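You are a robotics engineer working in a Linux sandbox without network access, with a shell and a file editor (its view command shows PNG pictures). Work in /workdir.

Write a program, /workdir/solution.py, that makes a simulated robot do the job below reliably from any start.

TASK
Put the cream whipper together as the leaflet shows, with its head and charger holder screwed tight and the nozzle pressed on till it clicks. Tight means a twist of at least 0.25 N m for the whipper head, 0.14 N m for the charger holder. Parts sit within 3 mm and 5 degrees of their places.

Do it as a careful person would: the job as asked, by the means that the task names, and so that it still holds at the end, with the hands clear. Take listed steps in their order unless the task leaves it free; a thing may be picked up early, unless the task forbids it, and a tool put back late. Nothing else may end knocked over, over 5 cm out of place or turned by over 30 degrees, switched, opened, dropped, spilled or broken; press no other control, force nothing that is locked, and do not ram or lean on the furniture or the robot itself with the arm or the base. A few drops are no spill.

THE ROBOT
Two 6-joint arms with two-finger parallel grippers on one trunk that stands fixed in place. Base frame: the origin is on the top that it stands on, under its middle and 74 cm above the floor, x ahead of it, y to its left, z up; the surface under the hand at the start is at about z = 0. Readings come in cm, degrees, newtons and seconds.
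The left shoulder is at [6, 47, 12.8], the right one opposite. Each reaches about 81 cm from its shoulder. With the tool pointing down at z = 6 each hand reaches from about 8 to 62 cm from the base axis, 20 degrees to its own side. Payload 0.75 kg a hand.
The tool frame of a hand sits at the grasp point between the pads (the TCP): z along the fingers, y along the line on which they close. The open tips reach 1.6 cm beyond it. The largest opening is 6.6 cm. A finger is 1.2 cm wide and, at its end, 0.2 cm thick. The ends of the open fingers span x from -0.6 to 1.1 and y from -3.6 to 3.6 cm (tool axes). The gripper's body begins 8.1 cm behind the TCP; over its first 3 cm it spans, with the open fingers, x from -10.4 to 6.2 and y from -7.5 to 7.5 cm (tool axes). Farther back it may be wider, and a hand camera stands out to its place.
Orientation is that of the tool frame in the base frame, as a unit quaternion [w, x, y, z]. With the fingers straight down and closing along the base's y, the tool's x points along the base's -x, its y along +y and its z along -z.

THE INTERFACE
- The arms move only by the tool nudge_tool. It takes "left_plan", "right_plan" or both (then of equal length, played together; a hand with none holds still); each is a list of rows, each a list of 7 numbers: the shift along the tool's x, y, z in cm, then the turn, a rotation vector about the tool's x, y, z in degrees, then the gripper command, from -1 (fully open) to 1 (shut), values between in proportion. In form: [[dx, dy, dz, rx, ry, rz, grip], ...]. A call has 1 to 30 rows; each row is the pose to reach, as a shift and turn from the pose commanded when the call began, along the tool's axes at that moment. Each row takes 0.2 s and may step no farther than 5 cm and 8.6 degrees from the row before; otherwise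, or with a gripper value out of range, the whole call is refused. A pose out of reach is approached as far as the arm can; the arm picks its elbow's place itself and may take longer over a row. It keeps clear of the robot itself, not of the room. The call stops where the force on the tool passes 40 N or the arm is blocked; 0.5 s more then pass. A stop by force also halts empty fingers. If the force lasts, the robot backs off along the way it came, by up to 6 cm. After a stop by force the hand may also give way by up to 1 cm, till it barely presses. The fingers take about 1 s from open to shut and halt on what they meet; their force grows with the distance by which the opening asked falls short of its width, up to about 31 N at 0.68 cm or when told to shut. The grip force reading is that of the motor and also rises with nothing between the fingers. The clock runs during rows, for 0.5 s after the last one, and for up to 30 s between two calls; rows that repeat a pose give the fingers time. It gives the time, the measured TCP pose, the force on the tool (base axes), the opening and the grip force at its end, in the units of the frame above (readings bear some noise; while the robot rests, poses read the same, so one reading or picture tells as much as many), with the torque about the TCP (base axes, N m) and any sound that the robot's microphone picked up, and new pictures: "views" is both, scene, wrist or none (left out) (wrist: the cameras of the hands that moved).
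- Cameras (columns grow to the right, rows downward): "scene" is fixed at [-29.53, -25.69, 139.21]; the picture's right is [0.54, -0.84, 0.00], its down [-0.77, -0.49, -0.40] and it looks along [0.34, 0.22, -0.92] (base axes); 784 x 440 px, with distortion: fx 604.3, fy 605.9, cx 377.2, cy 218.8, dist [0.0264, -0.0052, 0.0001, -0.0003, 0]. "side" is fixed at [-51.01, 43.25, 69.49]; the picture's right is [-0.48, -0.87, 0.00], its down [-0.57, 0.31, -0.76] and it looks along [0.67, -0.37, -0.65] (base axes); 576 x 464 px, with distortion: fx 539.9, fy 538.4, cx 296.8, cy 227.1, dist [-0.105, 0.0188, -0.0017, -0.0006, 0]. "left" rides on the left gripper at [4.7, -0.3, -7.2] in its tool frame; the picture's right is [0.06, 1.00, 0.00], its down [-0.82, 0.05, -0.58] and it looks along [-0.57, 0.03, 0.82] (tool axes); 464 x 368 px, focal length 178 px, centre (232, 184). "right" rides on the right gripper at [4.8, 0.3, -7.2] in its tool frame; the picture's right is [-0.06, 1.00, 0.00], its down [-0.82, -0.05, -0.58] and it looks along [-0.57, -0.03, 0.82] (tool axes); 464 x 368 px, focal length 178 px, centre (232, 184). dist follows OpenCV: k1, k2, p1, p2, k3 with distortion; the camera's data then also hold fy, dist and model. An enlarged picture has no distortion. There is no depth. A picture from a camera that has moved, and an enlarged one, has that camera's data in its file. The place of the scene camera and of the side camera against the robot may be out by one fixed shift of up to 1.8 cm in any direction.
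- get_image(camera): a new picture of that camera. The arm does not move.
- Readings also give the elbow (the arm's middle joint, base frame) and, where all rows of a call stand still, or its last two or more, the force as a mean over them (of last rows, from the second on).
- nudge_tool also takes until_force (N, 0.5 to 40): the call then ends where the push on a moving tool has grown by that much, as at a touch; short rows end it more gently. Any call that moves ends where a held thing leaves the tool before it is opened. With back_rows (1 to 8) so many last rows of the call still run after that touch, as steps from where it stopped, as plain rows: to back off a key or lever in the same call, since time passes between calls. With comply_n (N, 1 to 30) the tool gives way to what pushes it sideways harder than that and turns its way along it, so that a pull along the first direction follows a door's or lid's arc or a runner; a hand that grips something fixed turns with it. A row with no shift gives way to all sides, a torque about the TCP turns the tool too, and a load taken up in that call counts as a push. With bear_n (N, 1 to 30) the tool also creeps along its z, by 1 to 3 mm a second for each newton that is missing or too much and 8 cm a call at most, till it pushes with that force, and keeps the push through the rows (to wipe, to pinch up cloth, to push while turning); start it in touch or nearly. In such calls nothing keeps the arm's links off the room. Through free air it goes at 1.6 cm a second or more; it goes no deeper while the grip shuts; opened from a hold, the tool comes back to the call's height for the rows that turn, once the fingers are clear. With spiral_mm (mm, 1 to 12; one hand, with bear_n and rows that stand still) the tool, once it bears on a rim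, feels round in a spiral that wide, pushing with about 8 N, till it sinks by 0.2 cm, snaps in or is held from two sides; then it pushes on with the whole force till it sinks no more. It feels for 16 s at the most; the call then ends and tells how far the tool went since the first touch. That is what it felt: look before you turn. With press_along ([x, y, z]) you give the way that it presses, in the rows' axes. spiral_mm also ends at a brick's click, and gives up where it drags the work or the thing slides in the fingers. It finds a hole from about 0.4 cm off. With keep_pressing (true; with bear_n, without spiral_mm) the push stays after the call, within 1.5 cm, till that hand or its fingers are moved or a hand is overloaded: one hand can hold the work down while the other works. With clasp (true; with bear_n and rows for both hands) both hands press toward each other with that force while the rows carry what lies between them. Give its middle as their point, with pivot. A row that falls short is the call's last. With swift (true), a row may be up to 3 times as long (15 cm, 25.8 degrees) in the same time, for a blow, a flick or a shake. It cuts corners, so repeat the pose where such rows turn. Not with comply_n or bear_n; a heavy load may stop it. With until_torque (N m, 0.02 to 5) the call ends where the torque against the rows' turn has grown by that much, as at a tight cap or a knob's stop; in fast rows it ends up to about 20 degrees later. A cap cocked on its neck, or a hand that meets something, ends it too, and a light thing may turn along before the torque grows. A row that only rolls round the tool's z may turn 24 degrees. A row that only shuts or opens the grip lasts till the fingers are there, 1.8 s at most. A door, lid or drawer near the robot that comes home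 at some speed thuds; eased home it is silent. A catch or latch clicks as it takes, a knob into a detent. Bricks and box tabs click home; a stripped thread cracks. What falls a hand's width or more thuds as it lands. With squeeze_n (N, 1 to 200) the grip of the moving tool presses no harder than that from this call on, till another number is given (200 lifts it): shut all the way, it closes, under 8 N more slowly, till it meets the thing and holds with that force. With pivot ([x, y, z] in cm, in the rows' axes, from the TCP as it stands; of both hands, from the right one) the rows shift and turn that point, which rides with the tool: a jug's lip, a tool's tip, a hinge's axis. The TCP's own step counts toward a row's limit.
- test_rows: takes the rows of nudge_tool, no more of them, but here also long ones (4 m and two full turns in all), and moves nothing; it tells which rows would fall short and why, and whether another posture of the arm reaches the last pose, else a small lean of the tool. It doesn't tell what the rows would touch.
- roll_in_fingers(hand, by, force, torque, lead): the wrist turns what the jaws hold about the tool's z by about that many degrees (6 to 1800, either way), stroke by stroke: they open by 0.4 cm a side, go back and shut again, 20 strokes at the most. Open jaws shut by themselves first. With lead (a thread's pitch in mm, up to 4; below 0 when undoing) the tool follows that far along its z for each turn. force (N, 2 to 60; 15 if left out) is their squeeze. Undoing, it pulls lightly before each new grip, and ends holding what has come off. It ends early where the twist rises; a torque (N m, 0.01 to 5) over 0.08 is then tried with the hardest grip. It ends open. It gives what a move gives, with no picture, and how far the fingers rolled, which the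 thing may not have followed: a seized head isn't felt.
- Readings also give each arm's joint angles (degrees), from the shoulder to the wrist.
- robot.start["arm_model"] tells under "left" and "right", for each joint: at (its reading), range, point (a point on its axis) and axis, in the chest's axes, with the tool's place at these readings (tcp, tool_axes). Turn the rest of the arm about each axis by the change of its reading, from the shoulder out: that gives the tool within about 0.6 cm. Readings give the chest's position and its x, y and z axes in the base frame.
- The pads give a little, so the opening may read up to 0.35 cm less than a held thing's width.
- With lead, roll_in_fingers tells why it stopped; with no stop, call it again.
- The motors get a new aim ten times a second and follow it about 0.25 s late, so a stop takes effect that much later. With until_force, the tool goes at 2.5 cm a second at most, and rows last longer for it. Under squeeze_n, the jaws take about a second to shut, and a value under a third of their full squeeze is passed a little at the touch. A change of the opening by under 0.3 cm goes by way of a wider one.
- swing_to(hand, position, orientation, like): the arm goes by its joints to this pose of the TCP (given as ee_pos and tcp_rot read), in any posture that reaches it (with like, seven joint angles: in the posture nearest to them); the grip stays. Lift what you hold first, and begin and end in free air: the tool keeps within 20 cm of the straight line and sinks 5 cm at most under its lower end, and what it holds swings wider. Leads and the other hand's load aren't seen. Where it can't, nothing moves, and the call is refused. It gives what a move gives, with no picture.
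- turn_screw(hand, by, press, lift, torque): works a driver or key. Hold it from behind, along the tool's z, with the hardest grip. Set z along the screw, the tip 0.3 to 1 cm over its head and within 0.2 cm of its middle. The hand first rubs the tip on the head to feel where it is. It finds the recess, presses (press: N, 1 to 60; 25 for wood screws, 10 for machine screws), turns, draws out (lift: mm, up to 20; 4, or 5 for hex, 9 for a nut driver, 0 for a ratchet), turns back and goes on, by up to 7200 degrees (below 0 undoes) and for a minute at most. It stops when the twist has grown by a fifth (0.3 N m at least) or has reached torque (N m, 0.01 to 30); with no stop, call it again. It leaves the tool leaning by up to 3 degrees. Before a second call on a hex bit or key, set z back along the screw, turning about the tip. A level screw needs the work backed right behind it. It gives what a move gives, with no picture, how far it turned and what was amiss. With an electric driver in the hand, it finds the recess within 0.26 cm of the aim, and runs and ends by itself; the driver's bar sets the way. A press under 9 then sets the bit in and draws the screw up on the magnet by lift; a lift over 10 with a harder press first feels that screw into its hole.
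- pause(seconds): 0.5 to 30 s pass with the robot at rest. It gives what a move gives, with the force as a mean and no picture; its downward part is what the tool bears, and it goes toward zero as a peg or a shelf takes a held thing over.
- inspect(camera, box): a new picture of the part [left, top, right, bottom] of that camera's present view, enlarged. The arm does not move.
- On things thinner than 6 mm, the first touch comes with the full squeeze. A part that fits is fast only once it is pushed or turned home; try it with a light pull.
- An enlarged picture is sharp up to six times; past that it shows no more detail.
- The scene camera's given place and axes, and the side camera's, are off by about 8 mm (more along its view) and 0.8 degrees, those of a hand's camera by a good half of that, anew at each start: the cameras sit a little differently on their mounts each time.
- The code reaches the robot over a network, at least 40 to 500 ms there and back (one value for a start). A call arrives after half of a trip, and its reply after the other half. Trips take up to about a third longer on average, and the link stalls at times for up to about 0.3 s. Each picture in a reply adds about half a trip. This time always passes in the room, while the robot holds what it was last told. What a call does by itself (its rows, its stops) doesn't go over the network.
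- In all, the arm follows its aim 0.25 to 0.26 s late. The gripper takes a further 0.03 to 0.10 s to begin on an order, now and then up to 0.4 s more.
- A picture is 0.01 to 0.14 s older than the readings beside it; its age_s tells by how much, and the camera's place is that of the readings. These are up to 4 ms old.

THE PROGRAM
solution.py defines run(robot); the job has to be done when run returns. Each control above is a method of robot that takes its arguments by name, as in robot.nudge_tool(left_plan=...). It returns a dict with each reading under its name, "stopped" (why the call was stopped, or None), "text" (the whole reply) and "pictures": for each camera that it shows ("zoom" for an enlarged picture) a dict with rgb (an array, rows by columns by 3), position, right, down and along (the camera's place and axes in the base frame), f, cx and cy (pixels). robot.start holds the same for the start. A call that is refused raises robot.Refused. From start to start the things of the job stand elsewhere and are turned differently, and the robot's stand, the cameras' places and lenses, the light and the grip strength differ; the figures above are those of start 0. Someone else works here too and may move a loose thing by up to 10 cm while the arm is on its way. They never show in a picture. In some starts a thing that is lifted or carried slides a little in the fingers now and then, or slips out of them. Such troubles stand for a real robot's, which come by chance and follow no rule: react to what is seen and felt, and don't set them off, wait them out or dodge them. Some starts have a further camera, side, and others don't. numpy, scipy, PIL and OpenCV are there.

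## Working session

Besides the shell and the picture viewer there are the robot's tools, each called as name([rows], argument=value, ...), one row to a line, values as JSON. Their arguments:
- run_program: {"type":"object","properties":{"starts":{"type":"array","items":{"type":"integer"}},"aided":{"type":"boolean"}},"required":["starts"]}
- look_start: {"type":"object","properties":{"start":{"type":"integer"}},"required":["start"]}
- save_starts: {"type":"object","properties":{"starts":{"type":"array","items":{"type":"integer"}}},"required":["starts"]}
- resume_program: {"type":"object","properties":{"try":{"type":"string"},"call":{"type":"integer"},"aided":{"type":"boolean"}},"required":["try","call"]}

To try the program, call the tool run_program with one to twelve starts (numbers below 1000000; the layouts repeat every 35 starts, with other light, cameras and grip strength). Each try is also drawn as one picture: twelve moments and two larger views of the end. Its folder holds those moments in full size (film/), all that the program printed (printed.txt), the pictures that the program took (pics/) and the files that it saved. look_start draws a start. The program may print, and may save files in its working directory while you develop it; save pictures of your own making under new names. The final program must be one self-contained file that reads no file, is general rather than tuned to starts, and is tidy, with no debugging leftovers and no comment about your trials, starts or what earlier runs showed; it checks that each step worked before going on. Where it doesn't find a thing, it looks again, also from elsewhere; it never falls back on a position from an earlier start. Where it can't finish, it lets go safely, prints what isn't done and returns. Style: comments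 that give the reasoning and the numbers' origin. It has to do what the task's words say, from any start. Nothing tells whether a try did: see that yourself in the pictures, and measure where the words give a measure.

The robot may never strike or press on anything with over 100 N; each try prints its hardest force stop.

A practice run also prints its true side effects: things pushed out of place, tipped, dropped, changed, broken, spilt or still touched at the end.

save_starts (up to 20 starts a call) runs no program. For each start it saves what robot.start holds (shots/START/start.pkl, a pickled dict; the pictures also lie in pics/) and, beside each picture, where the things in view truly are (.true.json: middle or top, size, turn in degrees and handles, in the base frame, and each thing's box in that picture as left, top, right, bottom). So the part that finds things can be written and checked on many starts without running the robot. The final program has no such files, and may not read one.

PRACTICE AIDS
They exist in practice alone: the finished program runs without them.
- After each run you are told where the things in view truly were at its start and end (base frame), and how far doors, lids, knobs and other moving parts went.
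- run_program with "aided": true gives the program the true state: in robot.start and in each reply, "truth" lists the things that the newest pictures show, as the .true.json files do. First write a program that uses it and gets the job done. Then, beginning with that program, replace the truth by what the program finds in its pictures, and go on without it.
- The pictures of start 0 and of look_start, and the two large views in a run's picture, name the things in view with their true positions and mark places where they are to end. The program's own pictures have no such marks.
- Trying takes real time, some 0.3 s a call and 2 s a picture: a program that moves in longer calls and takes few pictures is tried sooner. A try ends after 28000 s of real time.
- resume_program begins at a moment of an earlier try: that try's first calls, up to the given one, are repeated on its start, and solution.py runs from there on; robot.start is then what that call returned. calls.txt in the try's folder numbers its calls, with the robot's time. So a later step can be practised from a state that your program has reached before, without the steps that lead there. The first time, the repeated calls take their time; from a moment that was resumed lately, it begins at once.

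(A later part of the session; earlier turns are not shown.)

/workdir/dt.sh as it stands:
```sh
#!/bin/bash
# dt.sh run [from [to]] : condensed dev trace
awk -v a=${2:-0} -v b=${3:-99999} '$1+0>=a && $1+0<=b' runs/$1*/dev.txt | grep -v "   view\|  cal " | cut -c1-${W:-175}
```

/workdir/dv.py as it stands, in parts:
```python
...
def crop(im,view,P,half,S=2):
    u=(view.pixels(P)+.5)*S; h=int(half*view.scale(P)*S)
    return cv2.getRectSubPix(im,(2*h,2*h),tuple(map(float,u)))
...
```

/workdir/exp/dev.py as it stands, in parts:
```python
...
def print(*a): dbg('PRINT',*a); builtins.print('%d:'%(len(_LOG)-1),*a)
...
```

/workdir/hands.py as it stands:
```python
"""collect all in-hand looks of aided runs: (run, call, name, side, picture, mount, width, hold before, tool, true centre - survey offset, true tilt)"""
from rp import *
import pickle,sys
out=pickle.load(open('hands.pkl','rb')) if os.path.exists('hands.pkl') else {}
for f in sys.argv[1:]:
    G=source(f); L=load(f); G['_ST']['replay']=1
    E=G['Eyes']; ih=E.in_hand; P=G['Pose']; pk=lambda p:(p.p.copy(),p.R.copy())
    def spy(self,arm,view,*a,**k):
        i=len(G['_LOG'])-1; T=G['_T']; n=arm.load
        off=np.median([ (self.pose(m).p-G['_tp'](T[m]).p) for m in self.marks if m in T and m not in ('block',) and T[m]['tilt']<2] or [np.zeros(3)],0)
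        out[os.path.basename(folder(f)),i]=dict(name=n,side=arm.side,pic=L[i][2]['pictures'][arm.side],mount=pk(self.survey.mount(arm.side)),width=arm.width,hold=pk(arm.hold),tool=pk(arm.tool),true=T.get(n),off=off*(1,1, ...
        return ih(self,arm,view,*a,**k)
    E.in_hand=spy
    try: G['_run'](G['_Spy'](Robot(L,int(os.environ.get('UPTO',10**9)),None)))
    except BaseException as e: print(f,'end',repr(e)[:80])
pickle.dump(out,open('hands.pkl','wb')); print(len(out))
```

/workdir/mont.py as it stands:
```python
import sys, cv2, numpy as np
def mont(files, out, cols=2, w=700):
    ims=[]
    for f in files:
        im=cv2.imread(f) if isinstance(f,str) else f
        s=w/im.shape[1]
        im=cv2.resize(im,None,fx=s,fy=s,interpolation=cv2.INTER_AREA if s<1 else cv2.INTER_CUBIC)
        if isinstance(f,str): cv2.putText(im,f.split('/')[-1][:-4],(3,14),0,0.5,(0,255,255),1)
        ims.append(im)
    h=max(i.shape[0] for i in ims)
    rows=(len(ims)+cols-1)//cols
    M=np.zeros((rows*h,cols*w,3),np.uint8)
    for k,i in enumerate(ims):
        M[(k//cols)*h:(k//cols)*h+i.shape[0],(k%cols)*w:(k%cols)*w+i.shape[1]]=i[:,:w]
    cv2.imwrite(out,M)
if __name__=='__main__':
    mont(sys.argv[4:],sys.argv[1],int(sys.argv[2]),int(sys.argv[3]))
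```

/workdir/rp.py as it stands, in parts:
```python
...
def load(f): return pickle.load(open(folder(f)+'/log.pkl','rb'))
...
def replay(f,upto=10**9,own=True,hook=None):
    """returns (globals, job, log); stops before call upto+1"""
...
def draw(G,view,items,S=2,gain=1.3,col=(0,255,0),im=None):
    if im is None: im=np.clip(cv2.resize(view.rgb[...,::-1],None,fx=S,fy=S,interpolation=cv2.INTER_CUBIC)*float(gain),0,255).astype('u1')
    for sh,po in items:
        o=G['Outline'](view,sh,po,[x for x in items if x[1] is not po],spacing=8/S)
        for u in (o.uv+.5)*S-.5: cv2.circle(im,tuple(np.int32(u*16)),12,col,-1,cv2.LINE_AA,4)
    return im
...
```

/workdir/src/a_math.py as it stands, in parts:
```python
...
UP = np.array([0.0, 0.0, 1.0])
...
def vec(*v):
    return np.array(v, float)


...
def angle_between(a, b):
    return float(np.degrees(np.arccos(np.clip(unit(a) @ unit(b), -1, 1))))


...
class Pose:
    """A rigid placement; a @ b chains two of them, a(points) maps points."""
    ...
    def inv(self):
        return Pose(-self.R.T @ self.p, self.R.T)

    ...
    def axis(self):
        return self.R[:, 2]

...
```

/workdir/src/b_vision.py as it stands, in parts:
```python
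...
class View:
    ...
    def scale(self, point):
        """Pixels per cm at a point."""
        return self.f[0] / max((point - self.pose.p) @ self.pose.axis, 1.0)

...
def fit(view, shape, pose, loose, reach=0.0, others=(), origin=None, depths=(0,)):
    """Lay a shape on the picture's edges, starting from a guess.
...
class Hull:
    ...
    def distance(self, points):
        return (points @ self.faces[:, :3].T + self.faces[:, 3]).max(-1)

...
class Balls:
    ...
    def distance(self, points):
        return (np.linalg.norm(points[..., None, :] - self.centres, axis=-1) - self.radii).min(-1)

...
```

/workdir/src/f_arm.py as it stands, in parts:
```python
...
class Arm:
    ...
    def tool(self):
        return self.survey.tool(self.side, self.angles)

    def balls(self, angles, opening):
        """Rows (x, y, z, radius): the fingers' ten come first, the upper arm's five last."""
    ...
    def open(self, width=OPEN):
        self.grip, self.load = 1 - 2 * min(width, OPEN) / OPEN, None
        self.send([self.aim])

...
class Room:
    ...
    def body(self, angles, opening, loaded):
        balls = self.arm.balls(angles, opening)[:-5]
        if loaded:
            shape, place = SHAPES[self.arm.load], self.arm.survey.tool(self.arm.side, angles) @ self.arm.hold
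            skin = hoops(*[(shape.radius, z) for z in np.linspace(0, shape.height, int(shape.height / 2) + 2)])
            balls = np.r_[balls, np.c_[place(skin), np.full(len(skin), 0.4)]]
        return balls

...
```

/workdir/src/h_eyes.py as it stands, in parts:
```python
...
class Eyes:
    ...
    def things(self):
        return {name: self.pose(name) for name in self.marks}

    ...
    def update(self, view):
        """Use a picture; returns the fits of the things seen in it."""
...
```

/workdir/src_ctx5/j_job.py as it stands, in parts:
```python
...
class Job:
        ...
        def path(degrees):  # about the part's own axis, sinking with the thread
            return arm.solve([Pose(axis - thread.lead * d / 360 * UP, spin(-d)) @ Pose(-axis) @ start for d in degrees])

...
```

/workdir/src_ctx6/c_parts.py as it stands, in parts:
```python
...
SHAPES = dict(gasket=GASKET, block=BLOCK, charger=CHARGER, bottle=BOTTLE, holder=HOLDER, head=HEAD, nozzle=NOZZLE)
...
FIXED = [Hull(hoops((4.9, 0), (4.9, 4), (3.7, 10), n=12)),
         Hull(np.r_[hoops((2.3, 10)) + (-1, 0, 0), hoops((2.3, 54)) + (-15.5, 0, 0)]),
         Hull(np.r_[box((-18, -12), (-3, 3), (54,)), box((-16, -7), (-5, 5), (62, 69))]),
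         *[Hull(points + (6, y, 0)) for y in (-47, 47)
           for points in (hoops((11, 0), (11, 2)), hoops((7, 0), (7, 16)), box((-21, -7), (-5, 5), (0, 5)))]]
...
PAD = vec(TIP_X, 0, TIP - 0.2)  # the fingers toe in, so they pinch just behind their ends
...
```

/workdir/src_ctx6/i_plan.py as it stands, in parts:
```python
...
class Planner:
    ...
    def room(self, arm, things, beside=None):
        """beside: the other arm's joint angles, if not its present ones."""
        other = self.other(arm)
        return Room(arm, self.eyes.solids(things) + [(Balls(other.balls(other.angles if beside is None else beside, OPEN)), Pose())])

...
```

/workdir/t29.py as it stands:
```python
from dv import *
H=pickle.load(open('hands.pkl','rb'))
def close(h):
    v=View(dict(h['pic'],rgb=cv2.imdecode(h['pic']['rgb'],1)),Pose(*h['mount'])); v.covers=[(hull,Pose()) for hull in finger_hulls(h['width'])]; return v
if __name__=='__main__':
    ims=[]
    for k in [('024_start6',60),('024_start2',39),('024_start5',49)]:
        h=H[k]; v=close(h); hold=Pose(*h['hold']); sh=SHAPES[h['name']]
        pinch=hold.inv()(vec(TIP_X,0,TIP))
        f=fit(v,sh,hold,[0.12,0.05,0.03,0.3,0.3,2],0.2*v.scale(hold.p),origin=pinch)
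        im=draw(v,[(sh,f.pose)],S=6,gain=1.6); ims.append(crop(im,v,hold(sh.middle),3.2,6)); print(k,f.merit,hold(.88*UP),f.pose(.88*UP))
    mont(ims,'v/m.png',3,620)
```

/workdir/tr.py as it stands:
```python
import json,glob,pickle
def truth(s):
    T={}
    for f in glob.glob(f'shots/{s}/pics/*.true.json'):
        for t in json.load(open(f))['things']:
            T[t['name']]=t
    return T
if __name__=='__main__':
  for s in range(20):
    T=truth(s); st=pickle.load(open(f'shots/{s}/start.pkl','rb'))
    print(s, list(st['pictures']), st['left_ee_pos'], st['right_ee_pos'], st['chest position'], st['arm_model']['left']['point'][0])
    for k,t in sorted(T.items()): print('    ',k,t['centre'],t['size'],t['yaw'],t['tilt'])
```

View /workdir/v/m.png

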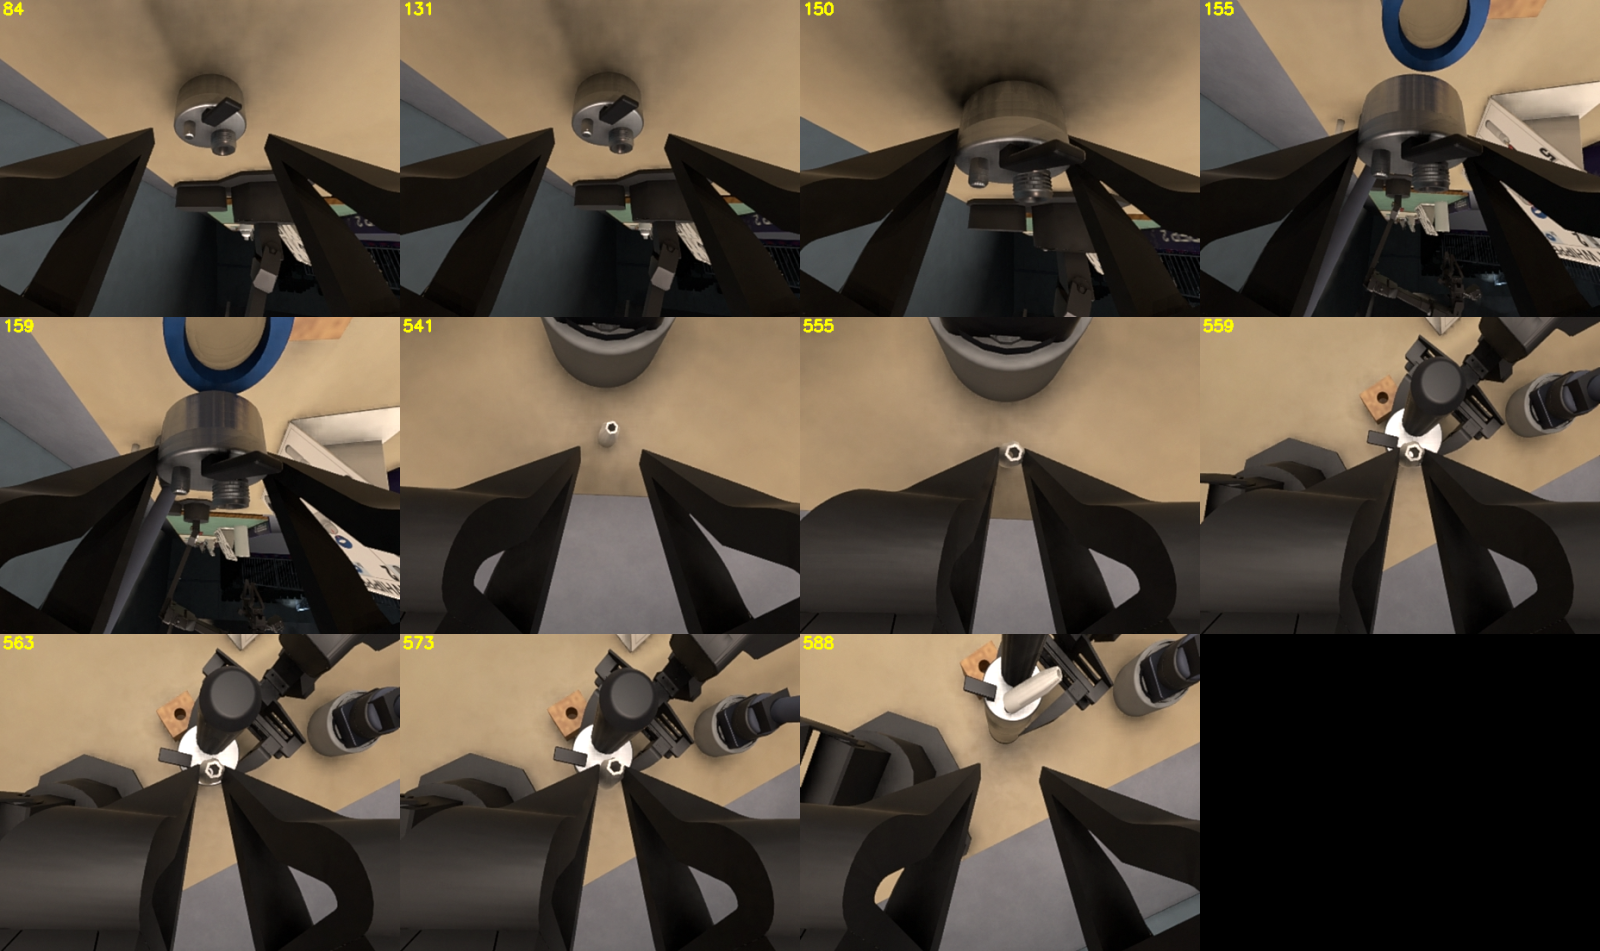

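```bash
cd /workdir; time python3 hands.py 027_start19 027_start1 027_start10 2>&1 | tail -3 & (sleep 1; cd /workdir; mkdir -p /tmp/h2; cp hands.py rp.py mont.py /tmp/h2; cd /tmp/h2; python3 hands.py 027_start11 027_start17 027_start0 2>&1 | tail -3); wait; python3 - <<'E'
import pickle
a=pickle.load(open('hands.pkl','rb')); a.update(pickle.load(open('/tmp/h2/hands.pkl','rb'))); pickle.dump(a,open('hands.pkl','wb')); print(len(a))
E
```

```text
41: the right arm builds the whipper at [ 26. -26.]
439: the whipper is together
142
585: the right arm's move was refused (refused)
585: not done: nozzle home
71
213
real	3m11.363s
user	3m9.449s
sys	0m0.762s
```

```bash
cd /workdir; for s in 19 1 10 11 17 0; do echo "== $s"; grep -E ">> (pick|put|hand_over)|short|stroke [0-9]+ .*0\.[23]|TRUE.*(tilt [1-9][0-9]|tilt [5-9]$)" runs/027_start$s/dev.txt | grep -v "nozzle in" | cut -c1-150 | head -32; done
```

```text
== 19
 17   59 >> pick bottle right lean 0 cost 0.1
 34   91 >> put right [14. -4.  0.]
 41  102 >> pick gasket right lean 0 cost 0.1
 70  140   short 0.18
 70  140 >> pick head right lean 0 cost 0.1
 97  172   short 0.31
207  364   stroke 1089 0.06 [ 0.    0.02  0.   -0.02  0.03  0.02  0.02 -0.01  0.07  0.18  0.28  0.36] 5.72 5.72
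210  367 >> pick charger right lean 0 cost 0.1
235  407   short 0.00
235  407 >> pick holder right lean 0 cost 0.3
265  445   short -0.03
351  597   stroke 1090 0.04 [ 0.   -0.02 -0.01  0.03 -0.01  0.    0.    0.02  0.08  0.06  0.12  0.14  0.17  0.21  0.2   0.23] 2.75 2.75
362  627 >> pick nozzle right lean 15 cost 3.1
== 1
 17   64 >> pick gasket left lean 0 cost 0.1
 49  126   short 0.30
 49  126 >> pick head left lean 0 cost 0.2
 84  171   short 0.04
207  398   stroke 1086 0.05 [ 0.    0.   -0.01  0.04  0.04 -0.01 -0.06  0.1   0.27  0.23  0.38] 5.68 5.68
218  428 >> pick charger right lean 30 cost 1.9
235  464   TRUE charger in right moved [-0.09  0.21 -0.05] tilt 15
253  483   short 0.12
253  483 >> pick holder left lean 0 cost 0.0
283  535   short -0.03
388  738   stroke 1079 0.05 [0.   0.01 0.   0.06 0.06 0.1  0.16 0.14 0.21 0.18 0.21 0.21 0.22 0.22] 2.76 2.76
399  767 >> pick nozzle left lean 30 cost 3.6
450  856   short 0.18
== 10
 17   65 >> pick bottle right lean 0 cost 0.1
 33  104 >> put right [ 26. -26.   0.]
 41  119 >> pick gasket right lean 0 cost 0.1
 74  165   short 0.41
 74  165 >> pick head right lean 0 cost 0.2
109  215   short 0.10
224  426   stroke 1088 0.06 [ 0.    0.    0.01 -0.02  0.03  0.02  0.    0.08  0.18  0.27  0.33  0.37] 5.62 5.62
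234  454 >> pick charger right lean 0 cost 0.3
266  504   short 0.06
266  504 >> pick holder right lean 0 cost 0.1
297  549   short 0.03
390  736   stroke 1073 0.04 [0.   0.   0.   0.08 0.12 0.13 0.18 0.16 0.19 0.22] 2.71 2.71
393  739 >> pick nozzle right lean 15 cost 1.4
429  791   TRUE nozzle at [ 24.6 -24.9  17.2] moved [ 24.13 -25.11  15.38] tilt 5
431  793   short 0.06
== 11
 16   68 >> pick bottle right lean 0 cost 0.1
 32  112 >> put right [  8. -26.   0.]
 39  124 >> pick gasket right lean 0 cost 0.1
 68  167   short 0.03
 68  167 >> pick head right lean 15 cost 0.6
102  218   short 0.03
230  489   stroke 1084 0.06 [ 0.   -0.01  0.01 -0.   -0.01  0.02  0.05  0.22  0.26  0.34  0.38] 5.7 5.7
241  524 >> pick charger right lean 15 cost 0.4
276  580   short 0.05
276  580 >> pick holder right lean 0 cost 0.1
309  638   short -0.02
409  856   stroke 1074 0.05 [ 0.   -0.01  0.01  0.11  0.13  0.15  0.16  0.18  0.2   0.18  0.24] 2.78 2.78
420  889 >> pick nozzle right lean 15 cost 1.3
== 17
 19   71 >> pick gasket left lean 0 cost 0.5
 41  119   TRUE gasket at [ 8.9  7.8 13.7] moved [ 8.83  7.64 12.33] tilt 9
 43  121   short 0.35
 43  121 >> pick head left lean 0 cost 0.2
 80  171   TRUE gasket at [ 8.9  7.8 13.8] moved [0.  0.  0.1] tilt 13
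 82  172   short 0.31
214  401   stroke 1087 0.06 [ 0.   -0.01  0.   -0.01  0.01  0.07  0.18  0.27  0.28  0.28  0.36] 5.71 5.71
217  404 >> pick charger left lean 0 cost 0.5
247  448   short 0.00
255  473 >> pick holder left lean 30 cost 1.3
291  524   short -0.01
403  720   stroke 1101 0.04 [ 0.   -0.02 -0.01  0.    0.01  0.    0.02  0.02  0.01  0.03  0.1   0.09  0.13  0.15  0.17  0.17  0.21  0.21  0.21  0.19  
406  724 >> pick nozzle left lean 15 cost 1.5
438  778   short 0.09
== 0
 24   77 >> pick bottle left lean 0 cost 0.0
 41  111 >> put left [ 6. 26.  0.]
 48  125 >> pick gasket left lean 15 cost 0.5
 73  163   short 0.32
 73  163 >> pick head left lean 30 cost 3.0
 90  194 >> pick head left lean 30 cost 2.9
106  213 >> pick head left lean 30 cost 2.9
123  234 >> pick head left lean 30 cost 2.9
204  343   short 0.33
349  604   stroke 1085 0.06 [0.   0.03 0.06 0.18 0.24 0.37] 5.69 5.69
352  607 >> pick charger left lean 0 cost 0.3
380  650   short 0.01
388  678 >> pick holder left lean 0 cost 0.1
421  730   short 0.14
530  933   stroke 1084 0.05 [ 0.    0.02 -0.01  0.08  0.1   0.11  0.03  0.13  0.1   0.14  0.2   0.19  0.21  0.2   0.26] 2.74 2.71
533  935 >> pick nozzle left lean 30 cost 4.4
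586 1015   TRUE nozzle at [ 3.  25.9 17.6] moved [ 2.2  25.27 16.1 ] tilt 43
592 1034   TRUE nozzle at [ 3.3 25.5 17.6] moved [ 0.3 -0.4  0. ] tilt 44
```

```bash
cd /workdir; cat > fin.py <<'E'
from rp import *
for f in sys.argv[1:]:
    L=load(f); T={}
    for n,k,r in L:
        if r.get('pictures'):
            for t in r.get('truth',[]): T[t['name']]=t
    print(f,' | '.join('%s z%s t%d'%(n.split()[-1][:4],t['foot_top_z'][0],t['tilt']) for n,t in T.items() if n.split()[0] in('whipper','gas') or 'holder' in n))
E
python3 fin.py 026_start2 026_start5 027_start1 027_start10 027_start17 027_start19 027_start11; ./dt.sh 027_start10 400 440; python3 - <<'E'
import sys; sys.path.insert(0,'/workdir')
from rp import *
L=load('027_start10')
for i in range(420,433):
    r=L[i][2]; t=[t for t in r.get('truth',[]) if 'nozzle' in t['name']]
    print(i,L[i][0],r.get('right_ee_pos'),r.get('right_force'),r.get('right_gripper_width'),[(x['centre'],x['tilt']) for x in t],'snap' in r['text'])
E
```

```text
026_start2 bott z0.0 t0 | gask z12.8 t0 | char z14.9 t0 | head z11.9 t0 | hold z15.1 t0 | nozz z14.9 t3
026_start5 bott z0.0 t0 | gask z12.8 t0 | char z14.9 t0 | head z11.9 t0 | hold z15.1 t0 | nozz z14.9 t4
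027_start1 bott z0.0 t0 | gask z12.8 t0 | char z14.9 t0 | head z11.9 t0 | hold z15.1 t0 | nozz z14.9 t4
027_start10 bott z0.0 t0 | gask z12.8 t0 | char z14.9 t0 | head z11.9 t0 | hold z15.1 t0 | nozz z14.9 t4
027_start17 bott z0.0 t0 | gask z12.8 t0 | char z14.9 t1 | head z11.9 t0 | hold z15.1 t0 | nozz z14.9 t2
027_start19 bott z0.0 t0 | gask z12.8 t0 | char z14.9 t0 | head z11.9 t0 | hold z15.1 t0 | nozz z1.5 t1
027_start11 bott z0.0 t0 | gask z12.8 t0 | char z14.9 t0 | head z11.9 t0 | hold z15.1 t0 | nozz z17.2 t10
402  755   sight nozzle 0.55 [-0.04  0.01] fit-mark [-0.02 -0.02  0.04] tilt 0.1 true z [0.0, 4.4]
410  764   hand nozzle 0.38/0.39 pinch [0.21 0.   1.4 ] axis [-0.26  0.   -0.97] w 1.33 err [-0.03 -0.06 -0.03] tilt 0.3/0
411  766 >> steady
411  766 >> mount right nozzle
412  773   TRUE nozzle in right moved [ 0.15  0.27 -0.07] tilt 1
413  773   hand nozzle 0.51/0.57 pinch [ 0.21 -0.    1.41] axis [-0.26  0.   -0.97] w 1.33 err [-0.03 -0.22 -0.05] tilt 0.6/1
415  775   hand nozzle 0.53/0.59 pinch [0.21 0.   1.41] axis [-0.26 -0.   -0.97] w 1.33 err [-0.03 -0.24 -0.01] tilt 0.3/1
415  775   sight head 0.61 [-0.05 -0.19]y1 fit-mark [ 0.06 -0.07 -0.14] tilt 0.3 true z [11.9, 16.3]
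423  784 >> press right
426  788   TRUE charger at [ 26.7 -27.3  18.2] moved [-0.4 -0.2  0.1] tilt 1
427  789 REPLY ['heard: snap']
427  789   TRUE bottle at [ 25.8 -26.3   6.8] moved [-0.4 -0.3  0.1] tilt 1
429  791   TRUE nozzle at [ 24.6 -24.9  17.2] moved [ 24.13 -25.11  15.38] tilt 5
431  793   sight nozzle 0.40 [-0.11 -0.17] TILT4 fit-mark [ 0.   -0.03 -0.04] tilt 0.8 true z [14.9, 19.5]
431  793   short 0.06
433  802 >> release
439  819 PRINT the whipper is together
420 nudge_tool [24.22, -24.45, 21.2] [2.0, 2.9, -0.4] 1.33 [([24.7, -25.0, 19.4], 1)] False
421 nudge_tool [24.18, -24.5, 21.2] [0.3, 0.0, -2.6] 1.33 [([24.7, -25.0, 19.4], 1)] False
422 nudge_tool [24.1, -24.47, 21.18] [-0.5, -0.6, -2.0] 1.33 [([24.6, -25.0, 19.4], 0)] False
423 nudge_tool [24.18, -24.42, 19.6] [-0.7, 0.6, 5.7] 1.33 [([24.7, -25.0, 17.8], 2)] False
424 nudge_tool [24.17, -24.48, 19.4] [2.1, -1.0, 10.8] 1.33 [([24.6, -25.0, 17.6], 1)] False
425 nudge_tool [24.06, -24.39, 19.12] [3.6, -2.6, 9.2] 1.33 [([24.5, -25.0, 17.3], 4)] False
426 nudge_tool [23.86, -24.29, 19.04] [5.1, -0.9, 10.9] 1.33 [([24.3, -24.9, 17.3], 9)] False
427 nudge_tool [23.72, -24.23, 19.0] [6.7, -1.6, 15.9] 1.33 [([24.2, -24.8, 17.2], 11)] True
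428 nudge_tool [23.73, -24.26, 19.02] [-0.9, -1.9, -3.1] 1.33 [([24.2, -24.8, 17.2], 11)] False
429 nudge_tool [23.75, -24.27, 19.03] [-2.3, -2.6, -1.9] 3.51 [([24.6, -24.9, 17.2], 5)] False
430 nudge_tool [23.12, -23.15, 24.83] [-4.2, -6.2, -5.1] 3.51 [([24.6, -24.9, 17.2], 4)] False
431 get_image None None None [([24.6, -24.9, 17.2], 4)] False
432 nudge_tool [29.82, -46.23, 33.05] [-0.2, 0.4, 0.1] 3.51 [([24.6, -25.0, 17.2], 4)] False
```

```bash
cd /workdir; cat > t35.py <<'E'
from t29 import *
keys=sorted(H); R={}; last=None
for k in keys:
    h=H[k]; n=h['name']
    if not h['true'] or k[0]<'024': continue
    if last is None or last[0]!=(k[0],n): last=((k[0],n),Pose(*h['hold']),0)
    anchor=last[1]; idx=last[2]; last=(last[0],anchor,idx+1)
    if idx>3: continue
    v=close(h); sh=SHAPES[n]; T=Pose(*h['tool'])
    def err(p):
        P=T@p; e=T.R.T@(P(sh.middle+(vec(0,.65,0) if n=='head' else 0))-h['true']['centre']-h['off'])
        return np.r_[e,angle_between(P.axis,UP)-h['true']['tilt']]
    f=fit(v,sh,anchor,[0.12,0.005,0.03,0.03,0.3,2],0.2*v.scale(anchor(sh.middle)),origin=anchor.inv()(PAD))
    g=fit(v,sh,anchor,[0.12,0.05,0.03,0.3,0.3,2],0.2*v.scale(anchor(sh.middle)),origin=anchor.inv()(PAD))
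    R.setdefault(n,[]).append(np.r_[err(anchor),err(f.pose),err(g.pose),f.all_round,g.all_round])
    if n in sys.argv[1:]: print(k,'lean %3.0f'%np.degrees(np.arcsin(anchor.axis[0])),err(anchor),err(f.pose),err(g.pose),'%.2f %.2f'%(f.all_round,g.all_round),'t',h['true']['tilt'])
for n,r in R.items():
    r=np.array(r); m=np.median(np.abs(r),0); p=np.percentile(np.abs(r),90,0)
    print(n,len(r),'anchor',m[:4],p[:4],'pinned',m[4:8],p[4:8],'old',m[8:12],p[8:12],'ar',np.percentile(r[:,12],[5,50]),np.percentile(r[:,13],[5,50]))
E
python3 t35.py nozzle
```

```text
('026_start2', 408) lean -15 [ 0.03 -0.06  0.01  0.28] [-0.03 -0.05 -0.01  0.49] [-0.04  0.01  0.02  0.25] 0.37 0.45 t 0
('026_start2', 411) lean -15 [ 0.09 -0.06 -0.02 -0.06] [ 0.07 -0.06 -0.06 -0.18] [ 0.05 -0.03 -0.04 -0.3 ] 0.37 0.37 t 1
('026_start2', 413) lean -15 [ 0.12 -0.01  0.05  0.47] [ 0.11 -0.01  0.02  0.56] [0.08 0.03 0.04 0.29] 0.39 0.38 t 0
('026_start5', 448) lean  15 [ 0.13 -0.01 -0.    0.26] [ 0.1  -0.    0.03  0.49] [0.14 0.05 0.01 0.28] 0.24 0.28 t 0
('026_start5', 451) lean  15 [ 0.   -0.06 -0.03 -0.52] [-0.06 -0.05  0.02 -0.72] [-0.03 -0.01  0.   -0.66] 0.37 0.36 t 1
('026_start5', 453) lean  15 [ 0.05  0.04 -0.1   0.08] [-0.    0.05 -0.05  0.47] [ 0.02  0.08 -0.08  0.28] 0.46 0.46 t 0
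('027_start0', 555) lean  30 [-0.09 -0.01 -0.31  0.48] [ 0.04 -0.02 -0.27  0.87] [ 0.04 -0.02 -0.27  0.84] 0.40 0.40 t 0
('027_start0', 559) lean  30 [-0.12  0.02 -0.42 -0.5 ] [ 0.02  0.02 -0.37  0.01] [ 0.01 -0.01 -0.37 -0.71] 0.29 0.29 t 2
('027_start0', 563) lean  30 [-0.07 -0.   -0.46 -0.03] [ 0.02  0.   -0.42  0.77] [ 0.02 -0.04 -0.43 -0.03] 0.45 0.45 t 1
('027_start0', 571) lean  30 [ 0.05  0.03 -0.29 -4.24] [ 0.36  0.02 -0.25 -5.39] [ 0.4   0.09 -0.27 -4.35] 0.18 0.21 t 7
('027_start1', 414) lean -30 [ 0.19 -0.19 -0.01 -0.54] [ 0.08 -0.19  0.01 -0.53] [ 0.08 -0.19  0.01 -0.5 ] 0.63 0.63 t 1
('027_start1', 435) lean -30 [-0.19  0.06  0.17  0.75] [-0.29  0.06  0.17  0.86] [-0.29  0.06  0.17  0.86] 0.37 0.37 t 1
('027_start1', 437) lean -30 [-0.    0.01  0.12  0.06] [-0.09  0.01  0.09  0.31] [-0.08 -0.    0.08  0.16] 0.45 0.44 t 0
('027_start10', 410) lean -15 [-0.05 -0.01  0.05  0.15] [-0.14 -0.01  0.07  0.29] [-0.14 -0.01  0.07  0.32] 0.40 0.39 t 0
('027_start10', 413) lean -15 [ 0.02  0.04  0.04 -0.54] [-0.05  0.04  0.05 -0.42] [-0.05  0.04  0.05 -0.44] 0.56 0.56 t 1
('027_start10', 415) lean -15 [ 0.01  0.03 -0.   -0.56] [-0.06  0.03  0.01 -0.62] [-0.06  0.03  0.   -0.57] 0.59 0.59 t 1
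('027_start11', 433) lean -15 [ 0.08 -0.06 -0.08  0.5 ] [ 0.06 -0.06 -0.06  0.49] [ 0.06 -0.05 -0.06  0.45] 0.36 0.36 t 0
('027_start11', 451) lean -15 [ 0.07  0.05 -0.08  0.07] [ 0.07  0.05 -0.07  0.37] [ 0.1   0.16 -0.1   1.14] 0.42 0.51 t 1
('027_start11', 453) lean -15 [ 0.07  0.   -0.13 -0.11] [ 0.08  0.01 -0.13 -0.29] [ 0.08  0.09 -0.13 -2.26] 0.34 0.40 t 3
('027_start11', 461) lean -15 [ 0.12  0.05 -0.03 -5.02] [-0.03  0.05 -0.03 -5.93] [-0.04  0.05 -0.03 -6.09] 0.28 0.29 t 8
('027_start17', 420) lean  15 [ 0.3  -0.07  0.08  0.28] [ 0.18 -0.07  0.1   0.55] [ 0.18 -0.05  0.1   0.56] 0.36 0.34 t 0
('027_start17', 424) lean  15 [ 0.13  0.04  0.05 -0.01] [-0.06  0.04  0.07  0.39] [-0.06  0.05  0.07  0.36] 0.48 0.48 t 1
('027_start17', 426) lean  15 [ 0.09  0.11 -0.03  0.27] [-0.11  0.11 -0.01  0.27] [-0.12  0.12 -0.01  0.19] 0.67 0.68 t 0
('027_start19', 389) lean  15 [-0.07  0.21 -0.01 -0.49] [-0.1   0.21  0.01 -0.51] [-0.1   0.2   0.02 -0.4 ] 0.42 0.41 t 1
bottle 18 anchor [0.07 0.06 0.03 0.42] [0.21 0.14 0.07 0.65] pinned [0.06 0.05 0.03 0.41] [0.14 0.13 0.07 0.66] old [0.06 0.05 0.03 0.31] [0.14 0.11 0.08 0.56] ar [0.26 0.54] [0.25 0.56]
gasket 40 anchor [0.09 0.04 0.03 0.35] [0.22 0.13 0.09 0.71] pinned [0.06 0.04 0.06 0.3 ] [0.12 0.12 0.12 0.9 ] old [0.06 0.05 0.06 0.31] [0.13 0.12 0.11 0.77] ar [0.47 0.57] [0.47 0.6 ]
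head 42 anchor [0.13 0.07 0.06 0.39] [0.37 0.14 0.49 1.69] pinned [0.04 0.06 0.05 0.41] [0.32 0.12 0.47 1.95] old [0.05 0.06 0.04 0.45] [0.32 0.14 0.47 1.92] ar [0.1  0.43] [0.1  0.45]
charger 28 anchor [0.07 0.07 0.04 0.44] [0.2  0.19 0.17 0.85] pinned [0.07 0.06 0.04 0.37] [0.15 0.21 0.15 0.93] old [0.07 0.04 0.04 0.35] [0.15 0.18 0.13 0.74] ar [0.14 0.53] [0.15 0.59]
holder 24 anchor [0.07 0.07 0.05 0.35] [0.17 0.11 0.14 0.66] pinned [0.07 0.06 0.06 0.54] [0.15 0.11 0.11 0.7 ] old [0.07 0.04 0.06 0.36] [0.16 0.12 0.11 0.78] ar [0.38 0.58] [0.38 0.6 ]
nozzle 24 anchor [0.08 0.04 0.05 0.37] [0.17 0.1  0.31 0.69] pinned [0.07 0.04 0.06 0.49] [0.16 0.1  0.27 0.87] old [0.07 0.05 0.06 0.44] [0.16 0.15 0.27 1.93] ar [0.24 0.4 ] [0.28 0.4 ]
```

```bash
cd /workdir; cat > t36.py <<'E'
from t29 import *
ims=[]
for k in [('026_start2',408),('026_start2',413),('026_start5',448),('026_start5',453),('027_start11',433),('027_start11',453),('027_start17',420),('027_start17',426)]:
    h=H[k]; v=close(h); hold=Pose(*h['hold']); sh=SHAPES[h['name']]
    f=fit(v,sh,hold,[0.12,0.005,0.03,0.03,0.3,2],0.2*v.scale(hold.p),origin=hold.inv()(PAD))
    ims.append(crop(draw(v,[],S=6,gain=1.2),v,hold(sh.middle),2.6,6))
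    im=draw(v,[(sh,f.pose)],S=6,gain=1.2); ims.append(crop(im,v,hold(sh.middle),2.6,6))
mont(ims,'v/m.png',4,400)
E
python3 t36.py
```

```text
(no output)
```

View /workdir/v/m.png

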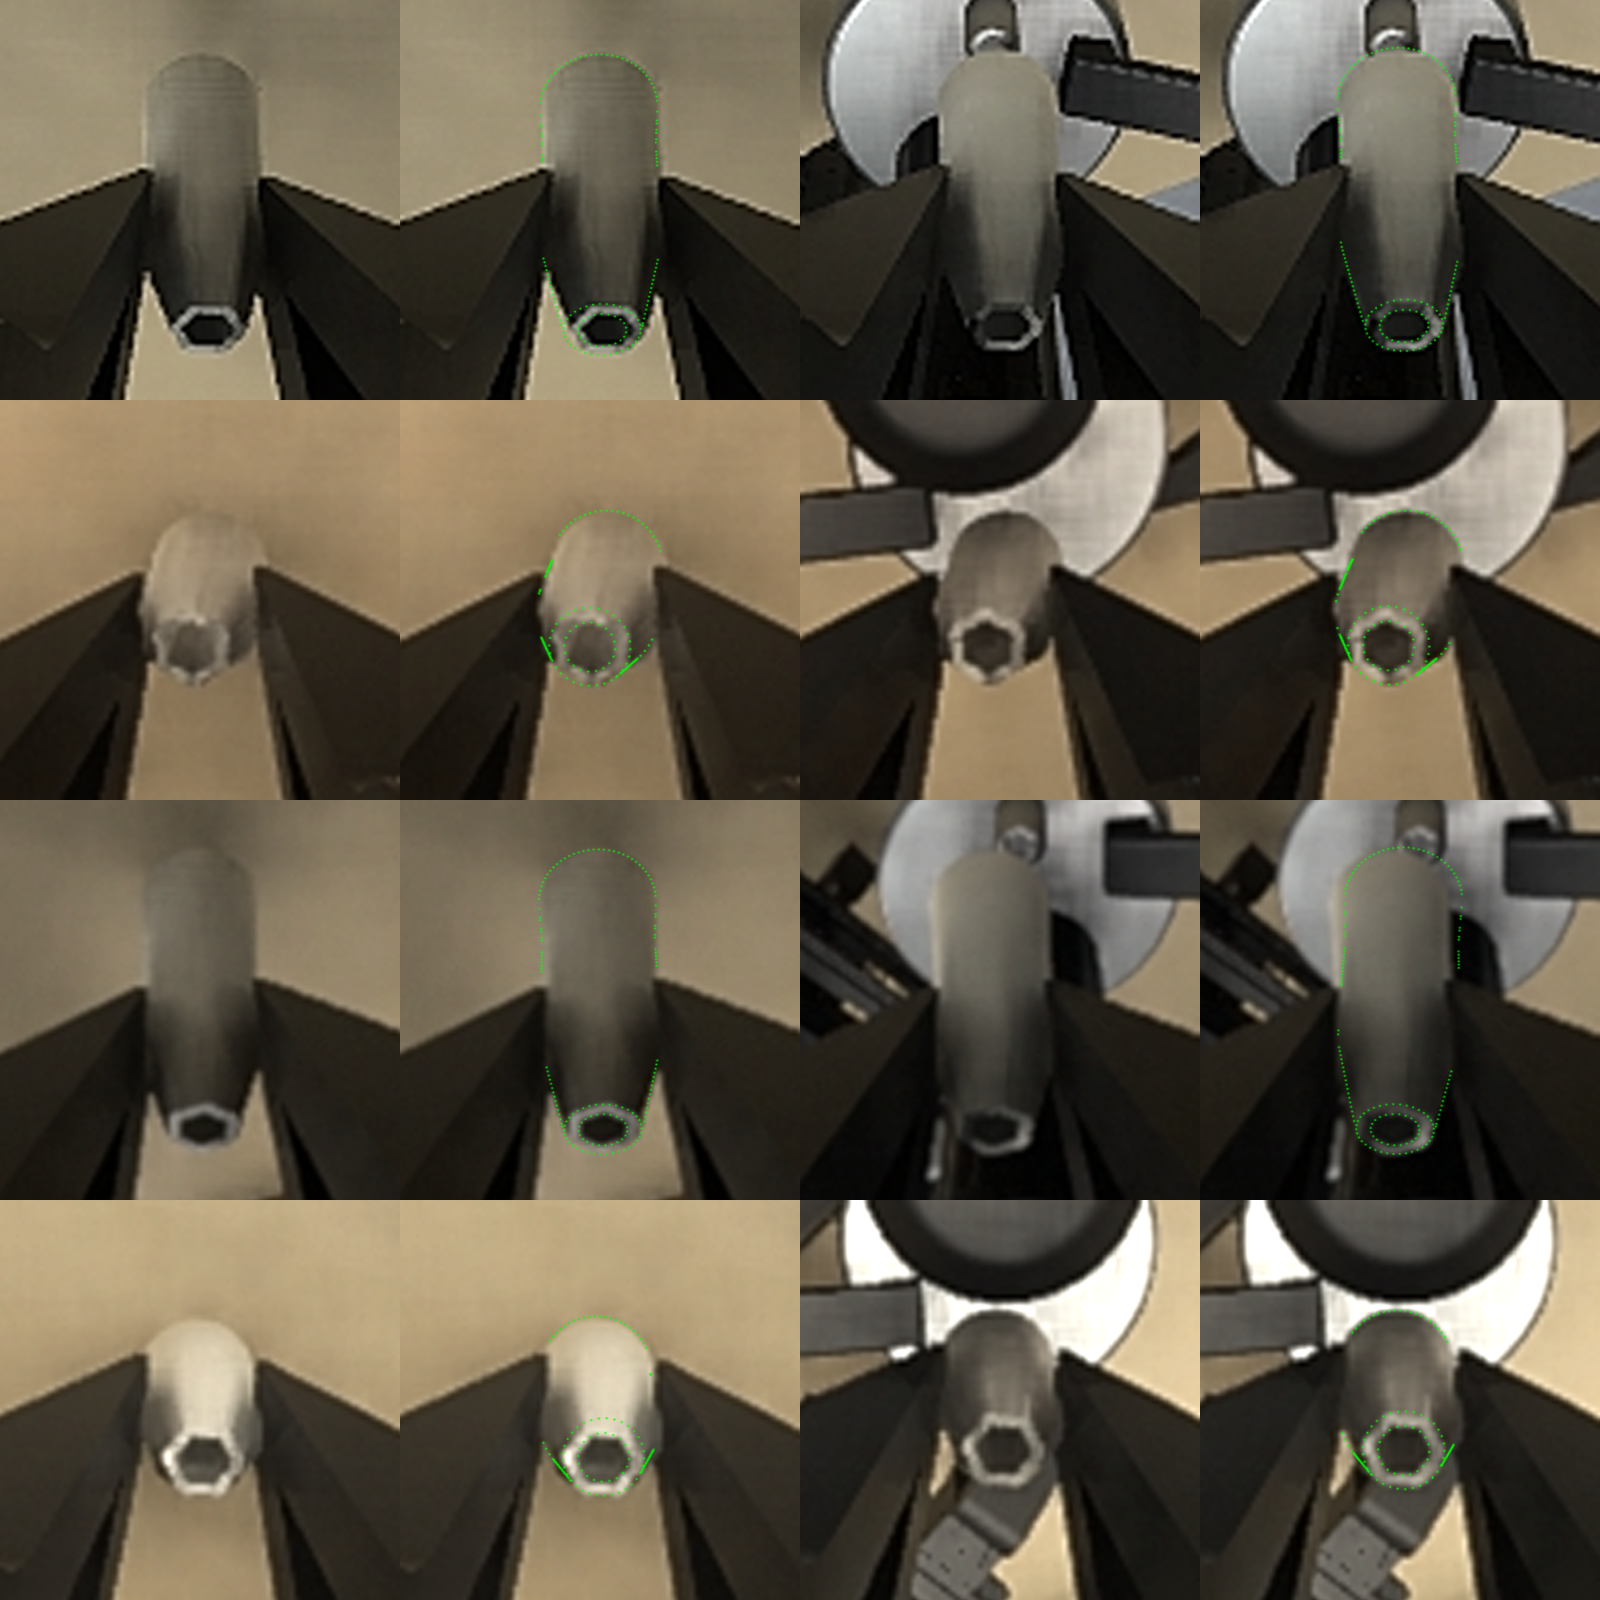

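```bash
cd /workdir; cat > t37.py <<'E'
from rp import *
import pickle
G,J,L=replay('027_start0',86)
globals().update({k:v for k,v in G.items() if not k.startswith('__')})
arm=J.arms['left']
B=arm.balls(arm.angles,6.6)
for i,h in enumerate(FIXED[:3]):
    d=h.distance(B[:,:3])-B[:,3]; print(i,d.min().round(2),d.argmin(),B[d.argmin()].round(1))
print(J.eyes.survey['left','joints'],J.eyes.survey['left','foot'])
E
python3 t37.py | tail -4; grep -l "out of reach" runs/*/dev.txt; python3 - <<'E'
import sys; sys.path.insert(0,'/workdir')
from rp import *
import glob
for f in sorted(glob.glob('/workdir/runs/02[3-7]*')):
    if not os.path.exists(f+'/log.pkl'): continue
    L=load(f)
    for i,(n,k,r) in enumerate(L):
        for l in r['text'].split('\n'):
            if 'out of reach' in l: print(f[-12:],i,l[:170])
E
```

```text
86: 0 4.85 24 [  2.1 -10.7  17.9   3.8]
86: 1 1.17 26 [ 2.8 -4.5 21.1  5. ]
86: 2 20.73 36 [ 4.5 23.5 31.   5.5]
86: [-0.15 -0.34  0.15  0.01 -2.62 -1.01] [0.06 0.29 0.  ]
runs/027_start0/dev.txt
s/023_start6 377 left hand out of reach, approached as far as the arm can: row 19 (row 19: the arm can't take that pose from this posture; short by 0.5 cm and 0.0 degrees)
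s/023_start6 397 left hand out of reach, approached as far as the arm can: row 21 (row 21: the arm is stretched; short by 0.6 cm and 1.0 degrees)
s/023_start6 398 left hand out of reach, approached as far as the arm can: row 2 (row 2: the arm is stretched; short by 0.6 cm and 1.0 degrees)
s/027_start0 86 left hand out of reach, approached as far as the arm can: row 6 (row 6: the arm would meet the robot's body; short by 0.5 cm and 0.0 degrees)
s/027_start0 102 left hand out of reach, approached as far as the arm can: row 1 (row 1: the arm would meet the robot's body; short by 0.6 cm and 0.0 degrees)
s/027_start0 119 left hand out of reach, approached as far as the arm can: row 1 (row 1: the arm would meet the robot's body; short by 0.3 cm and 0.0 degrees)
```

```bash
cd /workdir; cat > t38.py <<'E'
from rp import *
G,J,L=replay('027_start19',390)
globals().update({k:v for k,v in G.items() if not k.startswith('__') and k!='print'})
arm=J.arms['right']; room=J.plan.room(arm,J.eyes.things())
print(arm.angles,arm.tool.p)
for a in [arm.angles+(d,0,0,0,0,0) for d in (0,-5,-10,-20,-40)]+[arm.angles+(0,-l,0,0,l,0) for l in (5,12,25)]:
    B=room.body(a,arm.width,True); g=[(s.distance(into(B[:,:3]))-B[:,3]) for s,into in room.solids]
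    k=int(np.argmin([x.min() for x in g])); print(a.round(),'gap %.1f'%g[k].min(),'solid',k,'ball',g[k].argmin(),'low %.1f'%(B[:,2]-B[:,3]).min())
print(list(J.eyes.things()))
import pickle
E
python3 t38.py | tail -11
```

```text
390: the right arm has no free way
[86.9  46.08 42.15 17.34 94.32 71.19] [ 4.12  7.39 10.56]
[87. 46. 42. 17. 94. 71.] gap 2.4 solid 4 ball 38 low 6.4
[82. 46. 42. 17. 94. 71.] gap 0.6 solid 13 ball 10 low 6.4
[77. 46. 42. 17. 94. 71.] gap 1.1 solid 13 ball 3 low 6.4
[67. 46. 42. 17. 94. 71.] gap 3.4 solid 13 ball 3 low 6.4
[47. 46. 42. 17. 94. 71.] gap 12.4 solid 8 ball 31 low 6.4
[87. 41. 42. 17. 99. 71.] gap 1.7 solid 4 ball 37 low 11.2
[ 87.  34.  42.  17. 106.  71.] gap 3.9 solid 5 ball 36 low 17.6
[ 87.  21.  42.  17. 119.  71.] gap 8.3 solid 5 ball 35 low 28.2
['block', 'bottle', 'head', 'holder']
```

```bash
cd /workdir; cat t26.py; echo -----; cat t27.py
```

```text
from dv import *
from tr import truth
NAMES={'whipper bottle':'bottle','whipper gasket':'gasket','whipper head':'head','gas charger':'charger','charger holder':'holder','whipper nozzle':'nozzle','charger block':'block'}
class FR:
    def __init__(s,start): s.start=start
def setup(s):
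    L=LOG(s); T={}
    for e in L:
        for t in e[1].get('truth',[]): T[t['name']]=t
    for n,t in truth(s).items(): T.setdefault(n,t)
    S=Survey(); r=FR(L[0][1]); arms={h:Arm(r,h,S) for h in SHOULDER}
    E=Eyes(r,S,arms)
    if 'leaflet' in T: E.leaflet.pose=tpose(T['leaflet'])
    for h in arms: S.x[S.index[h,'joints']]=0; S.x[S.index[h,'foot']]=0; arms[h].angles=PARK.copy()
    return Planner(arms,E),{NAMES[n]:tpose(t) for n,t in T.items() if n in NAMES}
if __name__=='__main__':
  for s in range(20):
    t=time.process_time(); P,T=setup(s); t1=time.process_time()
    out=[]
    for h,a in P.arms.items():
        c,hd=P.screwing(a,without(T,'gasket','head')); out.append('%s r%.0f %.1f'%(h[0],norm((T['bottle'].p-SHOULDER[h])[:2]),c))
    for n in SEATS:
        o=n[:2]+':'
        for h,a in P.arms.items():
            w=[(w.cost,l) for l in LEANS for w in P.takings(a,n,T,l,PARK)[:1]]
            o+='%s%.1f/%d '%(h[0],*min(w)) if w else ''
        out.append(o)
    print(s,' | '.join(out),'%.1f %.1f'%(t1-t,time.process_time()-t1))
-----
from t26 import *
for s in map(int,sys.argv[1:]):
    P,T=setup(s); t1=time.process_time()
    try: W,spot=P.site(T)
    except Mishap as e: print(s,e); continue
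    dt=time.process_time()-t1
    o=' '.join('%s%s:%.1f'%(a.side[0],'' if sp is None else '(%d,%d)'%tuple(sp[:2]),c) for c,a,sp in P.last)
    if spot is not None: T['bottle']=Pose(spot)
    th=dict(T); out=''
    head=Pose(T['bottle'].p+12*UP,spin(bearing(T['bottle'].p-SHOULDER[W.side])))
    for n in SEATS:
        w=P.fetch(n,th,[W] if n=='nozzle' else P.arms.values()); out+=' %s:%s'%(n[:2],'%s%.0f/%.1f'%(w.arm.side[0],angle_between(w.tool.axis,-UP),w.cost) if w else 'XFER'); th=without(th,n)
        if n=='head': th[n]=head
        if n=='holder': th[n]=head@Pose((*INLET,3.8))
    print(s,W.side,spot if spot is not None else 'stay %s'%T['bottle'].p[:2],out,'|',o,'%.0fs'%dt,flush=True)
```

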